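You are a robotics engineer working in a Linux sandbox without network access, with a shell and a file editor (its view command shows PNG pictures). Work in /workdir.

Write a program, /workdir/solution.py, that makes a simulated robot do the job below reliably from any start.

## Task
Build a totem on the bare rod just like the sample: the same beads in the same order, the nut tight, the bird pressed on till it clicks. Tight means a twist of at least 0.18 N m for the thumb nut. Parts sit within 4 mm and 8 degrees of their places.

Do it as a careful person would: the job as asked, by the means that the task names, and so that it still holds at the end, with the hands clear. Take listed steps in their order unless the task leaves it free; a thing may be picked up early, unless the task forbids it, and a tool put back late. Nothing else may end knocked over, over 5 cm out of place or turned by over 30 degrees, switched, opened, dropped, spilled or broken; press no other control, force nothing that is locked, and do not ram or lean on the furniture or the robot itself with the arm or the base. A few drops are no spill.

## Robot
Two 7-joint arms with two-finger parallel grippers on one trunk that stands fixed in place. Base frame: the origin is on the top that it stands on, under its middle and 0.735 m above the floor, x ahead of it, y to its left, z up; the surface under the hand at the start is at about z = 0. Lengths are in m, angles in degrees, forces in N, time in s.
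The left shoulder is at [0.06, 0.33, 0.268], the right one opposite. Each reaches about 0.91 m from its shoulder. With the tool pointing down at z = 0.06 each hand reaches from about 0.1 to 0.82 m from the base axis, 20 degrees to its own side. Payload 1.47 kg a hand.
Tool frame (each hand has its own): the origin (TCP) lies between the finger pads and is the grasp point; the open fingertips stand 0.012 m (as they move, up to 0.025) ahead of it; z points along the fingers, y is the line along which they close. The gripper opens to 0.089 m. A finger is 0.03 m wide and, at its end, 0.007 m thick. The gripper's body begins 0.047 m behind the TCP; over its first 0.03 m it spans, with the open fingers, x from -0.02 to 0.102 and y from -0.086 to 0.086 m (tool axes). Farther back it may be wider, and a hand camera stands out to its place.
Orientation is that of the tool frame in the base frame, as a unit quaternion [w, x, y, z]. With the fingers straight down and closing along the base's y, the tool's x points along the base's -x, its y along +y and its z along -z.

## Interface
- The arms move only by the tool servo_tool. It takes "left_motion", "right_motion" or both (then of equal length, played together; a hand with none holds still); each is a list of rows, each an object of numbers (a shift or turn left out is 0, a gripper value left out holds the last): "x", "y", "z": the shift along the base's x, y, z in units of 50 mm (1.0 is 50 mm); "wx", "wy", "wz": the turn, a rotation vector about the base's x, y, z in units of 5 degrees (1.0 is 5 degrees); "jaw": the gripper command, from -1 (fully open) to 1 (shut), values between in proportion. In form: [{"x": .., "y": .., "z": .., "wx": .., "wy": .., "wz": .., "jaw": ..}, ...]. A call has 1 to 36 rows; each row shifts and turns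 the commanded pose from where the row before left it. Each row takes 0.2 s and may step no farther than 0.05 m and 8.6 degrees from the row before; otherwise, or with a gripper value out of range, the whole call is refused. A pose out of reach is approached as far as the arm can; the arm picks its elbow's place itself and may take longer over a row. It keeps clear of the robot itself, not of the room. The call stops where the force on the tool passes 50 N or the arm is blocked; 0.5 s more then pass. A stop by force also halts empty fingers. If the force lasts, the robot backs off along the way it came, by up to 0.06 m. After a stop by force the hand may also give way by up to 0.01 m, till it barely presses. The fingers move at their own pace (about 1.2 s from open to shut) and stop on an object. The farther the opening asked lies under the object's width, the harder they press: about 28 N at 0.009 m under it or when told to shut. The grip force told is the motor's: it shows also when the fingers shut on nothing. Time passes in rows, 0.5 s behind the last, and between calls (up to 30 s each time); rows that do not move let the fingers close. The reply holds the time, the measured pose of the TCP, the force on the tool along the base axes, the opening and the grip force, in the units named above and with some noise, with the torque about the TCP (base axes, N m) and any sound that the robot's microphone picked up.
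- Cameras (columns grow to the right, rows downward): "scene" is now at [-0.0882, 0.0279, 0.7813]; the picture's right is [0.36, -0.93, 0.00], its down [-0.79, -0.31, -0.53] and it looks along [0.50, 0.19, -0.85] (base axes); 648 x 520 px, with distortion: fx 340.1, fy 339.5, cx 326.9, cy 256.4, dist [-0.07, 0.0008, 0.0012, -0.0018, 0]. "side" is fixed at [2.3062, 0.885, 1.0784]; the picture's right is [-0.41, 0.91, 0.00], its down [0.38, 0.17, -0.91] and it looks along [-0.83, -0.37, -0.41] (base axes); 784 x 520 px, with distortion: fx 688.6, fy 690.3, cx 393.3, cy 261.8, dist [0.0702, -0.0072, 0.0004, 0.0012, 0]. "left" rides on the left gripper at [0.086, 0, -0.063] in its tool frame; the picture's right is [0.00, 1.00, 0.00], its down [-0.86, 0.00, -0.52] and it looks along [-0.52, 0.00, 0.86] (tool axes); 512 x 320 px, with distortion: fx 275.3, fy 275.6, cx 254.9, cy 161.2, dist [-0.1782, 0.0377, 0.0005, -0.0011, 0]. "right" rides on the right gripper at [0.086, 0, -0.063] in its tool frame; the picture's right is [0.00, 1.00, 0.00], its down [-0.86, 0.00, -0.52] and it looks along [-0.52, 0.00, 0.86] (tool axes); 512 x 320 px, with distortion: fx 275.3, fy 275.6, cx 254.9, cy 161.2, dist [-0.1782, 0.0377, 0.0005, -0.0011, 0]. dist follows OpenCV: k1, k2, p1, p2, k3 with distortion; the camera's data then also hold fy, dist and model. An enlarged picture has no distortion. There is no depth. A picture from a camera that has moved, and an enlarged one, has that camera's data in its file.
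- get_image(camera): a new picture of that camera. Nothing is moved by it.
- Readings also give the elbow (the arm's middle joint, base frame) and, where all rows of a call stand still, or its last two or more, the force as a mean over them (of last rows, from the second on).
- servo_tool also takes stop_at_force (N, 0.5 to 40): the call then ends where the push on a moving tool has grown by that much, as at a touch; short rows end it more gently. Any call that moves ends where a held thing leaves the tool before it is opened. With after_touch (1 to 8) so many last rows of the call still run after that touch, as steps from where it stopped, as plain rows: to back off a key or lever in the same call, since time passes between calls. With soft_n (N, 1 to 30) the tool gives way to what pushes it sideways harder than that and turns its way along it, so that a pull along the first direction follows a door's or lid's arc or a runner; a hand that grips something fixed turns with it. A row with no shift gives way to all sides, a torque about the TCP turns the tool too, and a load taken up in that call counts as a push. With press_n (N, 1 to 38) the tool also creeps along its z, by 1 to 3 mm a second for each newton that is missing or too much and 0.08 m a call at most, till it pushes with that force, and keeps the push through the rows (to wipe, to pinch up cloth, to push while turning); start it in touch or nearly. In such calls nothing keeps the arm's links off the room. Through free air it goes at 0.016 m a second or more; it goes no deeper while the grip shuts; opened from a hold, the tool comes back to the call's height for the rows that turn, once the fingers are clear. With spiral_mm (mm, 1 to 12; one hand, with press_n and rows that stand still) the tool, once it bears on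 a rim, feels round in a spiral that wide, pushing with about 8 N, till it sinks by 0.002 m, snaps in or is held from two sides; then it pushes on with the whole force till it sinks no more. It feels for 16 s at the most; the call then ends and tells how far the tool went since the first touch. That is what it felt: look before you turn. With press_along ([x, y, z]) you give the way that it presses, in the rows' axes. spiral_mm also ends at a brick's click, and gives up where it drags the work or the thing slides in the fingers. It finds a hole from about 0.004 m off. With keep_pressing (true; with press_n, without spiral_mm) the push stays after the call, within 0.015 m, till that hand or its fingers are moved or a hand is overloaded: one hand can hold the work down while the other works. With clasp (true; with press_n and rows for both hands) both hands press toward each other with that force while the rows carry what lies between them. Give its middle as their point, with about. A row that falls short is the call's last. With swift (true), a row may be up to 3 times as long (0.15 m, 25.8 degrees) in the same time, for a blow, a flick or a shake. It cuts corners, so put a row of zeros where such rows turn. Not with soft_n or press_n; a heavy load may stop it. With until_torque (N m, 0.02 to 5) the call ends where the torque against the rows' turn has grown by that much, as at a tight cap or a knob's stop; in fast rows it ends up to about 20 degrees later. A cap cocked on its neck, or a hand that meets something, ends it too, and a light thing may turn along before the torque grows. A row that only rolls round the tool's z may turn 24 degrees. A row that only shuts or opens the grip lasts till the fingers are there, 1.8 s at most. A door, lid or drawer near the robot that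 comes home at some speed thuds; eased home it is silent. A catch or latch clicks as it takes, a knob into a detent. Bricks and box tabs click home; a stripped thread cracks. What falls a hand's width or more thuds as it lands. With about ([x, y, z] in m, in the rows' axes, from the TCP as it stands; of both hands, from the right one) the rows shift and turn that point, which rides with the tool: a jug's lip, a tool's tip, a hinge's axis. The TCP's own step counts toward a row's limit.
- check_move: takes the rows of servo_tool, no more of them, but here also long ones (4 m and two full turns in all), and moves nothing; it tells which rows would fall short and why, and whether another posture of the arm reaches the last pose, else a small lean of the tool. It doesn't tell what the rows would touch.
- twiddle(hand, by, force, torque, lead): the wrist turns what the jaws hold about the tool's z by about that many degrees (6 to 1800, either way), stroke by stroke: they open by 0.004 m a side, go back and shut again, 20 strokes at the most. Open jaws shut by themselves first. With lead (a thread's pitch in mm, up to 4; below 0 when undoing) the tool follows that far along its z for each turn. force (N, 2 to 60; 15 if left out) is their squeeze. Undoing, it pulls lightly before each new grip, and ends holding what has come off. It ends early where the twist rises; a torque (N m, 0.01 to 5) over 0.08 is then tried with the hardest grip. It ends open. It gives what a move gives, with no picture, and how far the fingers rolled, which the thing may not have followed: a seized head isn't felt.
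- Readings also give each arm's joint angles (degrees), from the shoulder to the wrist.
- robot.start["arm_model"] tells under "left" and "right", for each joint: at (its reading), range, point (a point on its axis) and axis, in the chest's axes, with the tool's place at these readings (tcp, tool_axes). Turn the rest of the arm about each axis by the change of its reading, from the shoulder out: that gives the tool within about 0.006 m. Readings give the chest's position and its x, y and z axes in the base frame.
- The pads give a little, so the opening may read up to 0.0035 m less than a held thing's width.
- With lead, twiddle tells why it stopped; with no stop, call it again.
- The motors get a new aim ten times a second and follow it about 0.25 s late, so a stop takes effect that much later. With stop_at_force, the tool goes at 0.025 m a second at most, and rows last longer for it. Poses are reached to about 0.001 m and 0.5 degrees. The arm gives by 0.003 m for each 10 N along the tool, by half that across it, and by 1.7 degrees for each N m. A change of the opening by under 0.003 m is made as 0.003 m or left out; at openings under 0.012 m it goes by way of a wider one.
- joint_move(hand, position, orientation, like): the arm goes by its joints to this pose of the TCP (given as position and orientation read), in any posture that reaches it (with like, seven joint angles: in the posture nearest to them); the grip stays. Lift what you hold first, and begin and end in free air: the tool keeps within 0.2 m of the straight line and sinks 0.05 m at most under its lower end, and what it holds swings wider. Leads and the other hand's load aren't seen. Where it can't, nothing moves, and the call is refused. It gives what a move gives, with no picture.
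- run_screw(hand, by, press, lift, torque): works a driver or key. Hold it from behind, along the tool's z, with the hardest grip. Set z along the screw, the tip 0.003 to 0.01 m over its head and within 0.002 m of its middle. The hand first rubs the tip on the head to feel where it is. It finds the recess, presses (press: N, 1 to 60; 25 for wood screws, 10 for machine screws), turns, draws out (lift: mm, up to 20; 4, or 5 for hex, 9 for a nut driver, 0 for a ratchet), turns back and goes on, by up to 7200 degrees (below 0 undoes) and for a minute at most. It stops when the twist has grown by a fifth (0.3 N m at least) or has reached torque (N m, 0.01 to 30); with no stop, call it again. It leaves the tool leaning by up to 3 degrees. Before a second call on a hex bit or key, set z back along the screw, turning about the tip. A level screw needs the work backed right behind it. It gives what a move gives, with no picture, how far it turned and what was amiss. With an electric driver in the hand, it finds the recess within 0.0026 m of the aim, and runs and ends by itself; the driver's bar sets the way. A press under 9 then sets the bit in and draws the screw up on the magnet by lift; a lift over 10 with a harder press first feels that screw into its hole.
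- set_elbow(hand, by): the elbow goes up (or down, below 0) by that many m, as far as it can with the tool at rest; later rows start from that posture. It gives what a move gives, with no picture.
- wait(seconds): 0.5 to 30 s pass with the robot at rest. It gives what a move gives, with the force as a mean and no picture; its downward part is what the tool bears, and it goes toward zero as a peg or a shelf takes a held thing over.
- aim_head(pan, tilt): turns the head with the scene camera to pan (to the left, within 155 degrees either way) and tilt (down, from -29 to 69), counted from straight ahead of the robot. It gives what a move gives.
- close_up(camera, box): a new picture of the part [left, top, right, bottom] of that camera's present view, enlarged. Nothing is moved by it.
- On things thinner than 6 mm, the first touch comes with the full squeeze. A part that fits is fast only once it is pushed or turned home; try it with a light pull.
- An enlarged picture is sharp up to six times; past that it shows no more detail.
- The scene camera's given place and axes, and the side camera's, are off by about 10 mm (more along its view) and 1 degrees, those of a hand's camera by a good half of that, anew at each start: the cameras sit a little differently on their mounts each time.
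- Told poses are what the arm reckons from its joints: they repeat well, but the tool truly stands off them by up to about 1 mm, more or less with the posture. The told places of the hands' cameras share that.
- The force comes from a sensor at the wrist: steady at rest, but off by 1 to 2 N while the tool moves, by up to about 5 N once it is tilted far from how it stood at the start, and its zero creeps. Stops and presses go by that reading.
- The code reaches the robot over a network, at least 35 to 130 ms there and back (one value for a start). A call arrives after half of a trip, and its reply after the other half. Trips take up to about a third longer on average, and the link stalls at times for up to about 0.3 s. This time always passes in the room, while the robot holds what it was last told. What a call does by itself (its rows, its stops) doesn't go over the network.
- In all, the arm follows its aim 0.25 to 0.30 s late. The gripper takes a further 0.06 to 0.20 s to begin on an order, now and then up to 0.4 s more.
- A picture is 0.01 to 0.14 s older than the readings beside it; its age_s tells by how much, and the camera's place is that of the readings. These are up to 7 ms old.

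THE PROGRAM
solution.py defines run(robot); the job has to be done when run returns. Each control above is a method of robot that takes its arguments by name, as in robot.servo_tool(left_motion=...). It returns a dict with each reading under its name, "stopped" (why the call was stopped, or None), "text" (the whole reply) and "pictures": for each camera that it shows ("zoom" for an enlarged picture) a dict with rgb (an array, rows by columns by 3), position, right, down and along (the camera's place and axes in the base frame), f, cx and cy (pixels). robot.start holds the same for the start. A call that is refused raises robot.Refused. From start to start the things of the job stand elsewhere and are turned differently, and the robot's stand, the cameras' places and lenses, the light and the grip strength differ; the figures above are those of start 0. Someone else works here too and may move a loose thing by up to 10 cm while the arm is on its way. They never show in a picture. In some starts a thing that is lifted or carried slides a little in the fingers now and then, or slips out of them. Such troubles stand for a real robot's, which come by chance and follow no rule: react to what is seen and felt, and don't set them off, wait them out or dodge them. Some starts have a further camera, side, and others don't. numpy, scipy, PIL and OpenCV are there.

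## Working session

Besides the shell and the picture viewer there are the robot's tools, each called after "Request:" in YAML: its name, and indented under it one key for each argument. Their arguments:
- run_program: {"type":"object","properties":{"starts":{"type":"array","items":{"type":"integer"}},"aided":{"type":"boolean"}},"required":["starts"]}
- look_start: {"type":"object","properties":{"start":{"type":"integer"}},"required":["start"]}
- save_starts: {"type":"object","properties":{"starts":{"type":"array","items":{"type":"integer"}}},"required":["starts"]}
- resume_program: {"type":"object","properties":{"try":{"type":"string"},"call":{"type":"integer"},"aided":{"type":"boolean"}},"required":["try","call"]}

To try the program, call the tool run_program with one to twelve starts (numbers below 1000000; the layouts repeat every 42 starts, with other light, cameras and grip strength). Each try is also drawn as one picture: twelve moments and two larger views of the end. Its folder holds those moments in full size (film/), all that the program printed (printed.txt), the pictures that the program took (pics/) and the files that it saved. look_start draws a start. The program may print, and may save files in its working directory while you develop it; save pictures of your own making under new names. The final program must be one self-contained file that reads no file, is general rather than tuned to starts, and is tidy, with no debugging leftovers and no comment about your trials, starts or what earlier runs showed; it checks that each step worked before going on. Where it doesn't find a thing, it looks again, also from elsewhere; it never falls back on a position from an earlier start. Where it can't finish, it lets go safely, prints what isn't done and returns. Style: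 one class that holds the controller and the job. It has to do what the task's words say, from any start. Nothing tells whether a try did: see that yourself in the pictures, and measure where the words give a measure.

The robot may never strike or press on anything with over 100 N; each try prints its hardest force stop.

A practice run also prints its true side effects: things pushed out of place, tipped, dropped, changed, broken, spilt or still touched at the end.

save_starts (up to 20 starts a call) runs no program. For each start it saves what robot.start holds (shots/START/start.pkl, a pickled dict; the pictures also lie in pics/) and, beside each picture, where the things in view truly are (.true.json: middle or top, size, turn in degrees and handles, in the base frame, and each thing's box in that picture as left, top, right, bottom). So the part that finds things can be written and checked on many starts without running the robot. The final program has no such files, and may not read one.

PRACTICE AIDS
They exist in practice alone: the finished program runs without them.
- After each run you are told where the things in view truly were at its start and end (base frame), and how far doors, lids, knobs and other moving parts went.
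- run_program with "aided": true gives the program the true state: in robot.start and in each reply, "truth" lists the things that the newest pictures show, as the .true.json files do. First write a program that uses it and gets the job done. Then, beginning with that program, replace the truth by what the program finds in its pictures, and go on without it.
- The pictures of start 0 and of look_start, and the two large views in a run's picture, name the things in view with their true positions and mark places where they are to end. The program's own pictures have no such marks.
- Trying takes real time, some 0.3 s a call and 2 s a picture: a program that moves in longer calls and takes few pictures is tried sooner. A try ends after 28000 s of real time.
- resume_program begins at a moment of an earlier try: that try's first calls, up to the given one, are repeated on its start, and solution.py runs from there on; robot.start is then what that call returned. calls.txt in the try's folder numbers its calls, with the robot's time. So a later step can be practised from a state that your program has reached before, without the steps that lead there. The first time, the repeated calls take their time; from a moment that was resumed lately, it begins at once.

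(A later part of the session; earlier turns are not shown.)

```bash
cd /workdir/dev; ls; cat mk.sh; wc -l parts/*; cat parts/10_head.py parts/15_kinds.py parts/20_link.py
```

```text
aid.py
birdfit.py
brief.py
data.py
dbg.py
diag.py
e.py
fake.py
feas.py
kin.py
lay.py
mk.sh
mont.py
mounts.pkl
moved.py
old
parts
r_all.py
r_sv.py
r_sw.py
r_x.py
reach.py
shape
shifts.py
sub.py
summ.py
t.py
xlib.py
#!/bin/bash
cd /workdir/dev; cat parts/[0-8]*.py "$@" > ../solution.py
   46 parts/10_head.py
   35 parts/15_kinds.py
   84 parts/20_link.py
  293 parts/30_kin.py
   43 parts/35_shapes.py
  375 parts/40_sight.py
  478 parts/50_job.py
    4 parts/90_run.py
 1358 total
"""Builds a bead totem like the sample: reads the sample, threads the beads, screws the nut tight, clicks the bird on."""
from itertools import product
from types import SimpleNamespace as Record

import cv2
import numpy as np
from scipy.spatial.transform import Rotation


class TotemBuilder:
    """Controller and job. Lengths are in metres, joint angles in radians, directions of the tool in degrees."""

    HANDS = ("left", "right")
    UP = np.array([0.0, 0.0, 1.0])
    FULL_OPENING = 0.0888
    JOINT_EFFORT = np.array([1, 1, 1, 1, 0.7, 0.7, 0.3])
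    CAMERA_PLACE, CAMERA_PITCH = np.array([0.086, 0.0, -0.063]), 31.2

    # The right arm's links with all joints at zero, from its shoulder: link, both ends, radius. The left one mirrors it.
    LINKS = (
        (0, (0, 0, -0.22), (0, 0, 0), 0.056), (0, (0, 0, 0), (0, 0.03, 0), 0.054),
        (1, (0, 0.074, 0), (0, 0.074, 0.125), 0.052), (1, (0, 0.07, 0.125), (0, 0, 0.13), 0.054),
        (1, (0, 0, 0.07), (0, 0, 0.21), 0.05),
        (2, (0, 0, 0.21), (0.0525, 0, 0.293), 0.054), (2, (0.0525, -0.04, 0.293), (0.0525, 0.005, 0.293), 0.054),
        (3, (0.0525, -0.078, 0.293), (-0.025, -0.07, 0.365), 0.052), (3, (-0.025, -0.06, 0.365), (-0.025, 0, 0.375), 0.05),
        (3, (-0.025, 0, 0.375), (-0.025, 0, 0.5), 0.047),
        (4, (-0.025, 0, 0.5), (-0.025, -0.05, 0.58), 0.04), (4, (-0.025, -0.05, 0.58), (-0.025, -0.05, 0.636), 0.042),
        (5, (-0.025, -0.02, 0.636), (-0.025, 0.02, 0.636), 0.045), (5, (-0.025, 0.02, 0.636), (-0.101, 0, 0.636), 0.046),
        (5, (-0.101, 0, 0.625), (-0.101, 0, 0.71), 0.044),
    )
    # Balls (x, y, z, radius) in the tool frame that cover the gripper's body and its camera.
    PALM = (
        (0, 0.03, -0.075, 0.03), (0, -0.03, -0.075, 0.03), (0, 0, -0.075, 0.03), (0, 0.02, -0.11, 0.036),
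        (0, -0.02, -0.11, 0.036), (0, 0, -0.15, 0.046), (-0.042, 0, -0.1, 0.027), (0.088, 0, -0.078, 0.022),
        (0.058, 0, -0.108, 0.014),
    )
    # The room that each link keeps, times a care factor: the lower one is used only where nothing else reaches.
    CARES = (1, 0.5)
    MARGINS = np.array([0.006, 0.006, 0.012, 0.012, 0.012, 0.012, 0.008, 0.003])
    # The head's mast: foot, top and radius.
    MAST = (((0, 0, 0), (0.02, 0, 0.1), 0.06), ((0.04, 0, 0.1), (-0.09, 0.02, 0.62), 0.04),
            ((-0.09, 0.02, 0.62), (-0.09, 0.02, 0.8), 0.06))

    BASE_SIDE, BASE_TOP, ROD_TOP, TOTEM_TOP = 0.128, 0.045, 0.288, 0.328
    NUT_TRAVEL, BIRD_FOOT = 0.007, 0.278
    STROKE = 100

    # Turned things: colours (brass may glare) and outline as (radius, height) in mm from the foot up.
    TURNED = {
        "ball": ("teal", ((12.3, 0), (16.6, 3), (19.7, 7), (22.1, 11.5), (23.3, 16), (23.7, 20))),
        "saucer": ("yellow", ((13, 0), (19.5, 1.6), (25.5, 4), (27.7, 7.5), (27.8, 9))),
        "melon": ("red", ((14.1, 0), (19.5, 4), (21.9, 10), (22.6, 18))),
        "drum": ("grey", ((16.8, 0), (19.2, 0.8), (20.2, 3), (20.3, 15))),
        "diamond": ("blue", ((13.3, 0), (23.2, 10), (25.3, 13), (25.4, 15))),
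        "berry": ("orange", ((11.8, 0), (14.2, 3), (16.8, 7.5), (17.7, 13.5))),
        "barrel": ("blue", ((12.9, 0), (17.4, 12), (18.2, 23))),
        "bell": ("green", ((23.3, 0), (25, 1.5), (25.4, 7), (24.1, 16), (21.6, 24), (17.3, 31), (12.5, 34))),
        "cone": ("yellow", ((20, 0), (23.4, 2), (23.8, 6), (11.4, 31))),
        "nut": ("yellow grey", ((10, 0), (14.2, 10), (14.2, 14))),
    }
    # The tilts at which a thing can come to rest after a fall.
    TUMBLED = {"ball": (45, 67, 90), "melon": (72, 90), "drum": (90,), "diamond": (42,), "berry": (50, 70, 90), "barrel": (90,),
               "bell": (105, 128, 180), "cone": (117, 180), "nut": (50, 90, 180), "bird": (0, 60, 168)}
    FASTENERS = ("nut", "bird")
    ONE_WAY_UP = ("bell", "cone", "nut", "bird")
    # Each colour is a stretch in the plane of log(red / green) and log(blue / green).
    COLOURS = {
        "wood": ((0.18, -0.3), (0.33, -0.55)), "grey": ((0, 0), (0.06, -0.12)), "teal": ((-0.25, -0.1), (-1.3, -0.1)),
        "green": ((-0.25, -0.4), (-0.8, -0.75)), "blue": ((-0.1, 0.25), (-0.7, 0.8)), "pink": ((0.3, 0.12), (0.7, 0.25)),
        "red": ((0.6, -0.12), (1.4, -0.35)), "orange": ((0.52, -0.62), (0.8, -1.3)), "yellow": ((0.12, -0.65), (0.35, -1.7)),
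    }
    WOOD, GREY = 0, 1
    WOOD_TINT = np.exp([0.215, 0, -0.36])
    GOOD_MATCH, FAIR_MATCH = 0.4, 0.3
    # How far a fit may move a thing: along x, y, z and about x, y, z.
    RESTING = np.array([0.02, 0.02, 0.0001, 0.001, 0.001, 0.3])
    LEANING = np.array([0.02, 0.02, 0.001, 0.15, 0.15, 0.3])
    THREADED = np.array([0.002, 0.002, 0.003, 0.02, 0.02, 0.3])
    UPRIGHT_ROD = np.array([0.004, 0.004, 0.003, 0.015, 0.015, 0.001])
    MOUNTED = np.array([0.001, 0.001, 0.002, 0.0017, 0.0017, 0.0017])
    SLIDING = np.array([0.0003, 0.0003, 0.01, 0.05, 0.05, 0.05])

    def __init__(self, robot):
        self.robot = robot
        self.state = robot.start
        self.arms = {hand: self.load_arm(hand) for hand in self.HANDS}
        self.dice = np.random.default_rng(0)
        self.kinds = self.catalogue()
        self.mounts = {hand: np.zeros(6) for hand in self.HANDS}
        self.balance = {}
        self.things = {}
        self.held = dict.fromkeys(self.HANDS)
        self.table = [arm.point[0] for arm in self.arms.values()]
        self.astray = np.array([0.4, 0.2, 0.0])
        self.taken_at = None
        self.threaded = []
        self.topmost = None
        self.snapped = False

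    # ------------------------------------------------------------------ readings and moves

    @staticmethod
    def require(condition, trouble):
        if not condition:
            raise RuntimeError(trouble)

    def pose(self, hand):
        w, x, y, z = self.state[hand + "_orientation"]
        return np.array(self.state[hand + "_position"]), Rotation.from_quat([x, y, z, w]).as_matrix()

    def joints(self, hand):
        return np.radians(self.state[hand + "_joint angles"])

    def opening(self, hand):
        return self.state[hand + "_opening"]

    def force(self, hand):
        return np.array(self.state[hand + "_wrist_force"])

    def torque(self, hand):
        return np.array(self.state[hand + "_ft_torque"])

    def holds(self, hand):
        return self.opening(hand) > 0.015 and self.state[hand + "_grasp_force"] > 6

    def command(self, control, **arguments):
        """Runs one of the robot's controls, keeps its readings and listens for the bird's click."""
        self.state = getattr(self.robot, control)(**arguments)
        self.snapped |= any(line.startswith("heard") and "snap" in line for line in self.state["text"].splitlines())
        return self.state

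    def servo(self, hand, rows, **options):
        return self.command("servo_tool", **{hand + "_motion": rows}, **options)

    def shift(self, hand, by, spin=(0, 0, 0), step=0.03, **options):
        """Moves the tool straight by a shift and a rotation vector. False if the move was stopped."""
        by, spin = np.asarray(by, float), np.degrees(spin)
        count = int(max(np.linalg.norm(by) / step, np.linalg.norm(spin) / 8)) + 1
        row = dict(zip(("x", "y", "z", "wx", "wy", "wz"), map(float, np.r_[by / 0.05, spin / 5] / count)))
        return not any(self.servo(hand, [row] * min(36, count - done), **options)["stopped"]
                       for done in range(0, count, 36))

    def move(self, hand, p, R=None, **options):
        """Moves the tool straight to a pose. False if the move was stopped."""
        at, axes = self.pose(hand)
        return self.shift(hand, p - at, self.spin(axes, axes if R is None else R), **options)

    def grip(self, hand, opening):
        self.servo(hand, [{"jaw": float(np.clip(1 - 2 * opening / self.FULL_OPENING, -1, 1))}])

    def travel(self, hand, start, goal):
        """Goes between two postures in legs short enough that the joints move evenly. False if the robot refuses."""
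        wrist = 0.8 if min(start[5], goal[5]) > 0.35 else 0.25
        legs = int((np.abs(goal - start) / [0.6, 0.6, 0.6, 0.6, 0.8, wrist, 2.0]).max()) + 1
        q = np.linspace(start, goal, legs + 1)
        for last, posture, p, R in zip(q, q[1:], *self.forward(hand, q[1:])[:2]):
            try:
                reply = self.command("joint_move", hand=hand, position=p.tolist(), like=np.degrees(posture).tolist(),
                                     orientation=np.roll(Rotation.from_matrix(R).as_quat(), 1).tolist())
                self.require(not reply["stopped"], reply["stopped"])
            except self.robot.Refused:
                half = (last + posture) / 2
                if np.abs(posture - last).max() < 0.15 or not (self.travel(hand, last, half) and self.travel(hand, half, posture)):
                    return False
        return True
```

```bash
cd /workdir/dev; cat parts/30_kin.py parts/35_shapes.py
```

```text
    # ------------------------------------------------------------------ kinematics

    @staticmethod
    def turn(axis, degrees):
        """Rotation matrix (or a stack of them) about one coordinate axis."""
        angle = np.radians(np.asarray(degrees, float))
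        return Rotation.from_rotvec(angle[..., None] * np.eye(3)["xyz".index(axis)]).as_matrix()

    @staticmethod
    def spin(before, after):
        """Rotation vector (or a stack of them) that turns one set of axes into another."""
        E = after @ np.swapaxes(before, -1, -2)
        sine = (E[..., [2, 0, 1], [1, 2, 0]] - E[..., [1, 2, 0], [2, 0, 1]]) / 2
        size = np.linalg.norm(sine, axis=-1, keepdims=True) + 1e-12
        return sine / size * np.arctan2(size, (np.trace(E, axis1=-2, axis2=-1)[..., None] - 1) / 2)

    def facing(self, yaw, tilt=0.0):
        """Tool axes with the fingers down, leaning by tilt toward the heading yaw; the camera looks that way."""
        return self.turn("z", yaw) @ self.turn("y", 180 - np.asarray(tilt, float))

    @staticmethod
    def balls_along(capsules):
        """Rows of (x, y, z, radius) that fill the given capsules."""
        return np.vstack([np.linspace((*a, r), (*b, r), 2 + int(np.linalg.norm(np.subtract(a, b)) / r))
                          for a, b, r in capsules])

    def load_arm(self, hand):
        """The arm's model, turned back to the posture with all joints at zero."""
        model = self.robot.start["arm_model"][hand]
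        chest = np.array(self.state["chest position"])
        axis = np.array(model["axis"]) / np.linalg.norm(model["axis"], axis=1, keepdims=True)
        told = Record(point=np.array(model["point"]) + chest, axis=axis)
        R, t = (part[0] for part in self.chain(told, -np.radians([model["at"]])))
        arm = Record(point=np.einsum("jab,jb->ja", R, told.point) + t, axis=np.einsum("jab,jb->ja", R, axis),
                     tcp=R[6] @ (model["tcp"] + chest) + t[6], tool=R[6] @ np.transpose(model["tool_axes"]),
                     range=np.radians(model["range"]))
        groups = [self.balls_along([capsule[1:]]) for capsule in self.LINKS]
        arm.link = np.concatenate([[capsule[0]] * len(group) for capsule, group in zip(self.LINKS, groups)])
        arm.balls = np.vstack(groups) * [1, np.sign(arm.axis[0, 2]), 1, 1] + [*arm.point[0], 0]
        return arm

    @staticmethod
    def chain(arm, q):
        """Rotation and shift of each link for a stack of postures."""
        R, t = np.empty((len(q), 7, 3, 3)), np.empty((len(q), 7, 3))
        last_R, last_t = np.eye(3), np.zeros(3)
        for j in range(7):
            K = np.cross(np.eye(3), arm.axis[j])
            step = np.eye(3) + np.sin(q[:, j, None, None]) * K + (1 - np.cos(q[:, j, None, None])) * (K @ K)
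            t[:, j] = last_t = last_t + (last_R @ (arm.point[j] - step @ arm.point[j])[..., None])[..., 0]
            R[:, j] = last_R = last_R @ step
        return R, t

    def forward(self, hand, q):
        """Tool position, tool axes and Jacobian for a stack of postures."""
        arm = self.arms[hand]
        R, t = self.chain(arm, q)
        p = R[:, 6] @ arm.tcp + t[:, 6]
        axis = (R @ arm.axis[..., None])[..., 0]
        lever = p[:, None] - (R @ arm.point[..., None])[..., 0] - t
        return p, R[:, 6] @ arm.tool, np.concatenate([np.cross(axis, lever), axis], axis=2).transpose(0, 2, 1)

    def newton(self, hand, q, p, R, damping, fixed_swivel=False):
        """One least-motion step toward the poses, as the robot's own servo takes it; also the error before it."""
        at, axes, J = self.forward(hand, q)
        error = np.hstack([p - at, self.spin(axes, R)])
        if fixed_swivel:
            J[:, :, 2] = 0
        Jt = J.transpose(0, 2, 1)
        step = (Jt @ np.linalg.solve(J @ Jt + damping * np.eye(6), error[..., None]))[..., 0]
        return q + step / np.maximum(1, np.abs(step).max(axis=1, keepdims=True) / 0.5), np.linalg.norm(error, axis=1)

    def slack(self, hand, q):
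        """Degrees left before a joint nears its end or the arm is stretched."""
        low, high = self.arms[hand].range.T
        to_end = np.degrees(np.minimum(q - low, high - q)).min(axis=-1)
        return np.minimum(to_end - 14, np.degrees(q[..., 3]) - 32)

    def postures(self, hand, p, R, flipped):
        """Postures with all sorts of elbow places, and on request a flipped wrist, that reach the poses; also their poses' indices."""
        arm = self.arms[hand]
        side = np.sign(arm.axis[0, 2])
        seeds = np.radians([[-swivel / 2, 25, swivel, 100, wrist, 70, 0] for swivel in (-110, -70, -35, 0, 35, 70, 110)
                            for wrist in (-40, 40)] + [[150 * s, -25, -150 * s, 100, 0, 70, 0] for s in (-1, 1)]
                           + [[-swivel / 2, 25, swivel, 140, np.copysign(145, swivel), -45, 0] for swivel in (-70, -35, 35, 70)] * flipped)
        index = np.repeat(np.arange(len(p)), len(seeds) + 1)
        p, R = p[index], R[index]
        q = np.tile(np.vstack([seeds, self.joints(hand)]), (len(index) // (len(seeds) + 1), 1))
        reach = p - 0.25 * R[:, :, 2] - arm.point[0]
        aimed = np.arange(len(q)) % (len(seeds) + 1) < len(seeds)
        q[:, 0] += aimed * side * np.arctan2(reach[:, 1], reach[:, 0])
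        twist = self.forward(hand, q)[1].transpose(0, 2, 1) @ R
        q[:, 6] += side * np.arctan2(twist[:, 1, 0] - twist[:, 0, 1], twist[:, 0, 0] + twist[:, 1, 1])
        for damping in [1e-2] * 8 + [1e-3] * 6 + [1e-5] * 6:
            q, error = self.newton(hand, q, p, R, damping, fixed_swivel=True)
        q = (q + np.pi) % (2 * np.pi) - np.pi
        good = (error < 1e-3) & (self.slack(hand, q) > 0)
        _, first = np.unique(np.c_[index, np.round(q * 4)][good], axis=0, return_index=True)
        return q[good][first], index[good][first]

    def follow(self, hand, q, p, R):
        """Postures along straight tool moves from q to the poses, and which of the moves the arm can make."""
        p0, R0, _ = self.forward(hand, q)
        spin = self.spin(R0, R)
        steps = int(max(np.linalg.norm(p - p0, axis=1).max() / 0.02, np.linalg.norm(spin, axis=1).max() / 0.12)) + 1
        path, able = [q], np.ones(len(q), bool)
        for share in np.linspace(0, 1, steps + 1)[1:]:
            aim = p0 + share * (p - p0), Rotation.from_rotvec(share * spin).as_matrix() @ R0
            for _ in range(3):
                q, error = self.newton(hand, q, *aim, 1e-6)
            able &= (error < 1e-3) & (np.abs(q - path[-1]).max(axis=1) < 0.3)
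            path.append(q)
        return np.stack(path, axis=1), able

    # ------------------------------------------------------------------ clearance

    @staticmethod
    def fingertip(opening):
        """How far the fingertips stand ahead of the TCP at this opening."""
        return 0.055 * np.sqrt(1 - (opening / 0.112 - 0.148) ** 2) - 0.030

    def hand_balls(self, opening, load):
        """Balls in the tool frame for the gripper and its load, and their links (6: palm, 7: fingers and load)."""
        tip, half = self.fingertip(opening), opening / 2
        fine = [(x, side * (half + 0.004), tip - back, 0.007)
                for side in (-1, 1) for x in (-0.01, 0.01) for back in (0.006, 0.02, 0.034)]
        fine += [(0, side * y, tip - back, 0.015)
                 for side in (-1, 1) for y, back in ((half + 0.013, 0.055), (0.04 + 0.38 * opening, 0.078))]
        if load:
            fine.append((*load.position, load.kind.reach))
        return np.array(fine + list(self.PALM)), np.repeat([7, 6], [len(fine), len(self.PALM)])

    def body(self, hand, q, opening=None, load=None):
        """Centres and radii of the balls that cover an arm in a stack of postures, and their links."""
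        arm = self.arms[hand]
        tool, tool_link = self.hand_balls(opening or self.opening(hand), load)
        link = np.r_[arm.link, tool_link]
        rest = np.vstack([arm.balls[:, :3], tool[:, :3] @ arm.tool.T + arm.tcp])
        R, t = self.chain(arm, q)
        centres = np.empty((len(q), len(link), 3))
        for j in range(7):
            mine = np.minimum(link, 6) == j
            centres[:, mine] = rest[mine] @ R[:, j].transpose(0, 2, 1) + t[:, j, None]
        return centres, np.r_[arm.balls[:, 3], tool[:, 3]], link

    def columns(self):
        """What stands on the table, as upright cylinders (name, x, y, radius, top)."""
        for name, thing in self.things.items():
            x, y, z = thing.position
            if name not in ("stand", "sample"):
                yield name, x, y, thing.kind.reach, z + (thing.kind.cloud @ thing.axes[2]).max()
                continue
            yield "base", x, y, 0.067, self.BASE_TOP
            for corner in ((1, 1), (1, -1), (-1, 1), (-1, -1)):
                yield "base", *(thing.position + 0.043 * thing.axes @ (*corner, 0))[:2], 0.031, self.BASE_TOP
            if name == "sample" or "bird" in self.threaded:
                yield name, x, y, 0.03, self.TOTEM_TOP
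            else:
                yield name, x, y, 0.006, self.ROD_TOP - 0.007
                yield name, x, y, 0.028, self.stack_top()

    @staticmethod
    def ball_gaps(centres, radii, others, other_radii):
        """Gap from each ball to the nearest of the other balls."""
        square = ((centres ** 2).sum(-1)[..., None] + (others ** 2).sum(-1)[..., None, :]
                  - 2 * centres @ np.swapaxes(others, -1, -2))
        return (np.sqrt(np.maximum(square, 0)) - other_radii).min(axis=-1) - radii

    def room_on_table(self, centres, radii, link, work=None, floor=0.0):
        """Gap from each ball to the table, or a floor above it, and what stands there. The fingers may touch the work."""
        x, y, z = np.moveaxis(centres, -1, 0)
        if not {"stand", "sample"} <= self.things.keys():
            floor = self.TOTEM_TOP
        room = np.where((link < 2) | ((link == 7) & (floor == 0)), 1, z - radii - floor)
        for name, cx, cy, radius, top in self.columns():
            out, above = np.hypot(x - cx, y - cy) - radius, z - top
            gap = np.where((out > 0) & (above > 0), np.hypot(out, above), np.maximum(out, above)) - radii
            room = np.minimum(room, gap + ((link == 7) & (name == work or (name, work) == ("base", "stand"))))
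        return room

    def clearance(self, hand, q, opening=None, load=None, care=1, **table):
        """Room to spare for each ball of the arm in each posture, beyond its margin."""
        shape = q.shape[:-1]
        centres, radii, link = self.body(hand, q.reshape(-1, 7), opening, load)
        room = self.room_on_table(centres, radii, link, **table)
        other = self.other(hand)
        others, other_radii, other_link = self.body(other, self.joints(other)[None], load=self.held[other])
        others = np.c_[others[0], other_radii + 0.02 * care * (other_link > 0)][other_radii > 0.01]
        robot = np.vstack([others, self.balls_along(self.MAST)])
        room = np.minimum(room, self.ball_gaps(centres, radii, robot[:, :3], robot[:, 3]))
        for far, near in ((link > 5, link < 4), ((link == 4) | (link == 5), link < 2)):
            room[:, far] = np.minimum(room[:, far], self.ball_gaps(centres[:, far], radii[far], centres[:, near], radii[near]))
        # The room beyond the table is unseen, so the arms stay near their bases and the work.
        known = np.array([*(arm.point[0, :2] for arm in self.arms.values()), (0.45, -0.1), (0.45, 0.25),
                          *(thing.position[:2] for thing in self.things.values())])
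        room = np.minimum(room, 0.42 - 2 * radii - self.ball_gaps(centres[..., :2], radii, known, 0))
        return np.where(link == 0, 1, room - care * self.MARGINS[link]).reshape(*shape, -1)

    # ------------------------------------------------------------------ planning

    def route(self, hand, goal):
        """Postures to pass on a free way to the goal with the joints moving evenly, or None."""
        start = self.joints(hand)

        def room(q):
            return self.clearance(hand, q, load=self.held[hand], floor=0.05)

        need = np.minimum(0.02, room(np.array([start, goal])).min(axis=0) - 0.002)

        def free(a, b):
            steps = int(np.abs(a - b).max() / 0.05) + 2
            return all((room(np.linspace(a, b, steps)[first::4]) >= need).all() for first in range(min(4, steps)))

        if free(start, goal):
            return [goal]
        ends = np.array([start, goal])
        p, R, _ = self.forward(hand, ends)
        raised = [self.follow(hand, ends, p + [0, 0, rise], R)[0][:, -1] for rise in (0.08, 0.16, 0.24, 0.32)]
        share = self.dice.uniform(0, 1, (600, 1))
        vias = start + share * (goal - start) + self.dice.normal(size=(600, 7)) * self.dice.uniform(0.1, 0.6, (600, 1))
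        vias = np.vstack([*raised, vias])
        vias = vias[(self.slack(hand, vias) > -6) & (room(vias) >= np.maximum(need, 0.01)).all(axis=1)]
        detour = sum(np.linalg.norm((vias - end) * self.JOINT_EFFORT, axis=1) for end in ends)
        first, second = [], []
        for via in vias[np.argsort(detour)[:120]]:
            out, on = free(start, via), free(via, goal)
            if out and on:
                return [via, goal]
            if out or on:
                (first if out else second).append(via)
        pairs = sorted(((a, b) for a in first for b in second), key=lambda pair: np.linalg.norm(pair[0] - pair[1]))
        return next(([a, b, goal] for a, b in pairs[:120] if free(a, b)), None)

    def options(self, hand, poses, cost, opening=None, load=None, care=1, **table):
        """Ways to take the tool straight through the poses, a list of (positions, axes) with a row for each choice.

        Yields the index of a choice and the posture that it starts from, the better ones first.
        """
        balls, link = self.hand_balls(opening or self.opening(hand), load)
        centres = np.array([p[:, None] + balls[:, :3] @ R.transpose(0, 2, 1) for p, R in poses])
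        fits = (self.room_on_table(centres, balls[:, 3], link, **table) > care * self.MARGINS[link]).all(axis=(0, 2))
        for level in np.unique(cost[fits] // 2):
            choices = np.flatnonzero(fits & (cost // 2 == level))
            q, index = self.postures(hand, poses[-1][0][choices], poses[-1][1][choices], flipped=care < 1)
            index, path, able = choices[index], q[:, None], True
            room, slack = np.full((2, len(q)), np.inf)
            for pose in [None, *poses[-2::-1]]:
                if not len(q):
                    break
                if pose:
                    path, able = self.follow(hand, q, pose[0][index], pose[1][index])
                room = np.minimum(room, self.clearance(hand, path[:, ::-2], opening, load, care, **table).min(axis=(1, 2)))
                slack, q = np.minimum(slack, self.slack(hand, path).min(axis=1)), path[:, -1]
                effort = np.linalg.norm((q - self.joints(hand)) * self.JOINT_EFFORT, axis=1)
                price = cost[index] + 0.4 * effort + 80 * np.maximum(0.02 - room, 0) + 0.06 * np.maximum(12 - slack, 0)
                keep = np.argsort(price)
                keep = keep[(able & (room > 0) & (slack > 0))[keep]][:120]
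                q, index, room, slack = q[keep], index[keep], room[keep], slack[keep]
            yield from zip(index[:5], q)

    def feasible(self, hand, poses, cost, **setting):
        return next(self.options(hand, poses, cost, **setting), None) is not None

    def go(self, hand, poses, cost, cares=CARES, **setting):
        """Takes a hand to the start of the best way through the poses (see options). Gives the choice, or None."""
        for care in cares:
            for index, q in self.options(hand, poses, cost, care=care, **setting):
                way = self.route(hand, q)
                if way and all(self.travel(hand, self.joints(hand), goal) for goal in way):
                    return index
        return None

    def other(self, hand):
        return self.HANDS[hand == "left"]

    def park(self, hand):
        """Folds an arm up beside its shoulder, turned away from the work. True if it was moved."""
        shoulder = self.arms[hand].point[0]
        heading, out = (grid.ravel() for grid in np.meshgrid(np.arange(-15, 100, 15.0), (0.25, 0.3)))
        yaw = heading * np.sign(shoulder[1])
        p = self.turn("z", yaw)[:, :, 0] * out[:, None] + [*shoulder[:2], 0.42]
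        if np.linalg.norm(p - self.pose(hand)[0], axis=1).min() < 0.01:
            return False
        return self.go(hand, [(p, self.facing(yaw + 180))], np.abs(heading - 60) / 20) is not None

    def watch(self, hand, target, distances, pitches, yaws=range(0, 360, 20)):
        """Points a hand's camera at the target, preferring the first distance and pitch (from straight down)."""
        distance, pitch, yaw = (grid.ravel() for grid in np.meshgrid(distances, pitches, yaws))
        R = self.facing(yaw, pitch - self.CAMERA_PITCH)
        p = target - distance[:, None] * self.facing(yaw, pitch)[:, :, 2] - R @ self.CAMERA_PLACE
        cost = np.abs(distance - distances[0]) * 20 + np.abs(pitch - pitches[0]) / 10
        return self.go(hand, [(p, R)], cost, cares=[1], floor=0.06) is not None

    # ------------------------------------------------------------------ shapes

    @staticmethod
    def lathe(outline, sides=32):
        """Points on the body that an outline of (radius, height) sweeps around z."""
        angle = np.linspace(0, 2 * np.pi, sides, endpoint=False)
        return np.vstack([np.c_[r * np.cos(angle), r * np.sin(angle), np.full(sides, z)] for r, z in outline])

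    def catalogue(self):
        """Each kind of thing as a union of convex point clouds, with z along its hole or rod.

        ends are the circles (radius, height) that close the hole or the rod. Loose things are centred on their middle,
        and grip is the point between the fingers that hold them.
        """
        def loose(name, colour, parts, hole, ends=(-1, 1), grip=(0, 0, 0)):
            height = np.ptp(np.vstack(parts)[:, 2]) / 1000
            parts = [part / 1000 - [0, 0, height / 2] for part in parts]
            cloud = np.vstack(parts)
            return Record(name=name, colours=[list(self.COLOURS).index(word) for word in colour.split()], parts=parts,
                          ends=[(hole, end * height / 2) for end in ends], cloud=cloud, heart=np.zeros(3),
                          grip=np.array(grip), height=height, reach=np.hypot(*cloud.T[:2]).max(),
                          width=2 * np.abs(cloud[:, 0] - grip[0]).max())

        kinds = []
        for name, (colour, outline) in self.TURNED.items():
            if name not in self.ONE_WAY_UP:
                outline += tuple((r, 2 * outline[-1][1] - z) for r, z in outline[-2::-1])
            hole, grip = 0.0042 if name == "nut" else 0.00475, {"nut": 0.003, "bell": -0.01}.get(name, 0)
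            kinds.append(loose(name, colour, [self.lathe(outline)], hole, grip=(0, 0, grip)))
        ball = self.lathe([(np.sin(a), np.cos(a)) for a in np.linspace(0, np.pi, 13)], 24)
        tail = np.array([(-19.6, 5.6, 26.3), (-16.2, 5.6, 31.3), (-33, 7, 38.5), (-32.2, 7, 39.7)])
        kinds.append(loose("bird", "pink", [
            self.lathe(((10, 0), (10, 9.8), (7.8, 17))), ball * (19.8, 11.8, 12) @ self.turn("y", 9.6) + (-0.9, 0, 25.3),
            ball * 8.2 + (15, 0, 39.5), np.vstack([tail, tail * (1, -1, 1)])], 0.004, ends=(-1,), grip=(-0.002, 0, 0.012)))
        corners = np.array([(x, y, z) for x in (-1, 1) for y in (-1, 1) for z in (-1, 1)])
        half = np.array([self.BASE_SIDE, self.BASE_SIDE, self.BASE_TOP]) / 2
        block = np.vstack([corners * (half - 0.0027 * (1 - face)) + [0, 0, half[2]] for face in np.eye(3)])
        rod = self.lathe([(0.0039, self.BASE_TOP), (0.0037, self.ROD_TOP - 0.0007), (0.0032, self.ROD_TOP)], 16)
        tip = [(0.0032, self.ROD_TOP)]
        for name, parts, ends in (("sample", [block], []), ("stand", [block, rod], tip), ("rod", [rod], tip)):
            kinds.append(Record(name=name, colours=[self.GREY], parts=parts, ends=ends, heart=self.BASE_TOP * self.UP))
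        return {kind.name: kind for kind in kinds}
```

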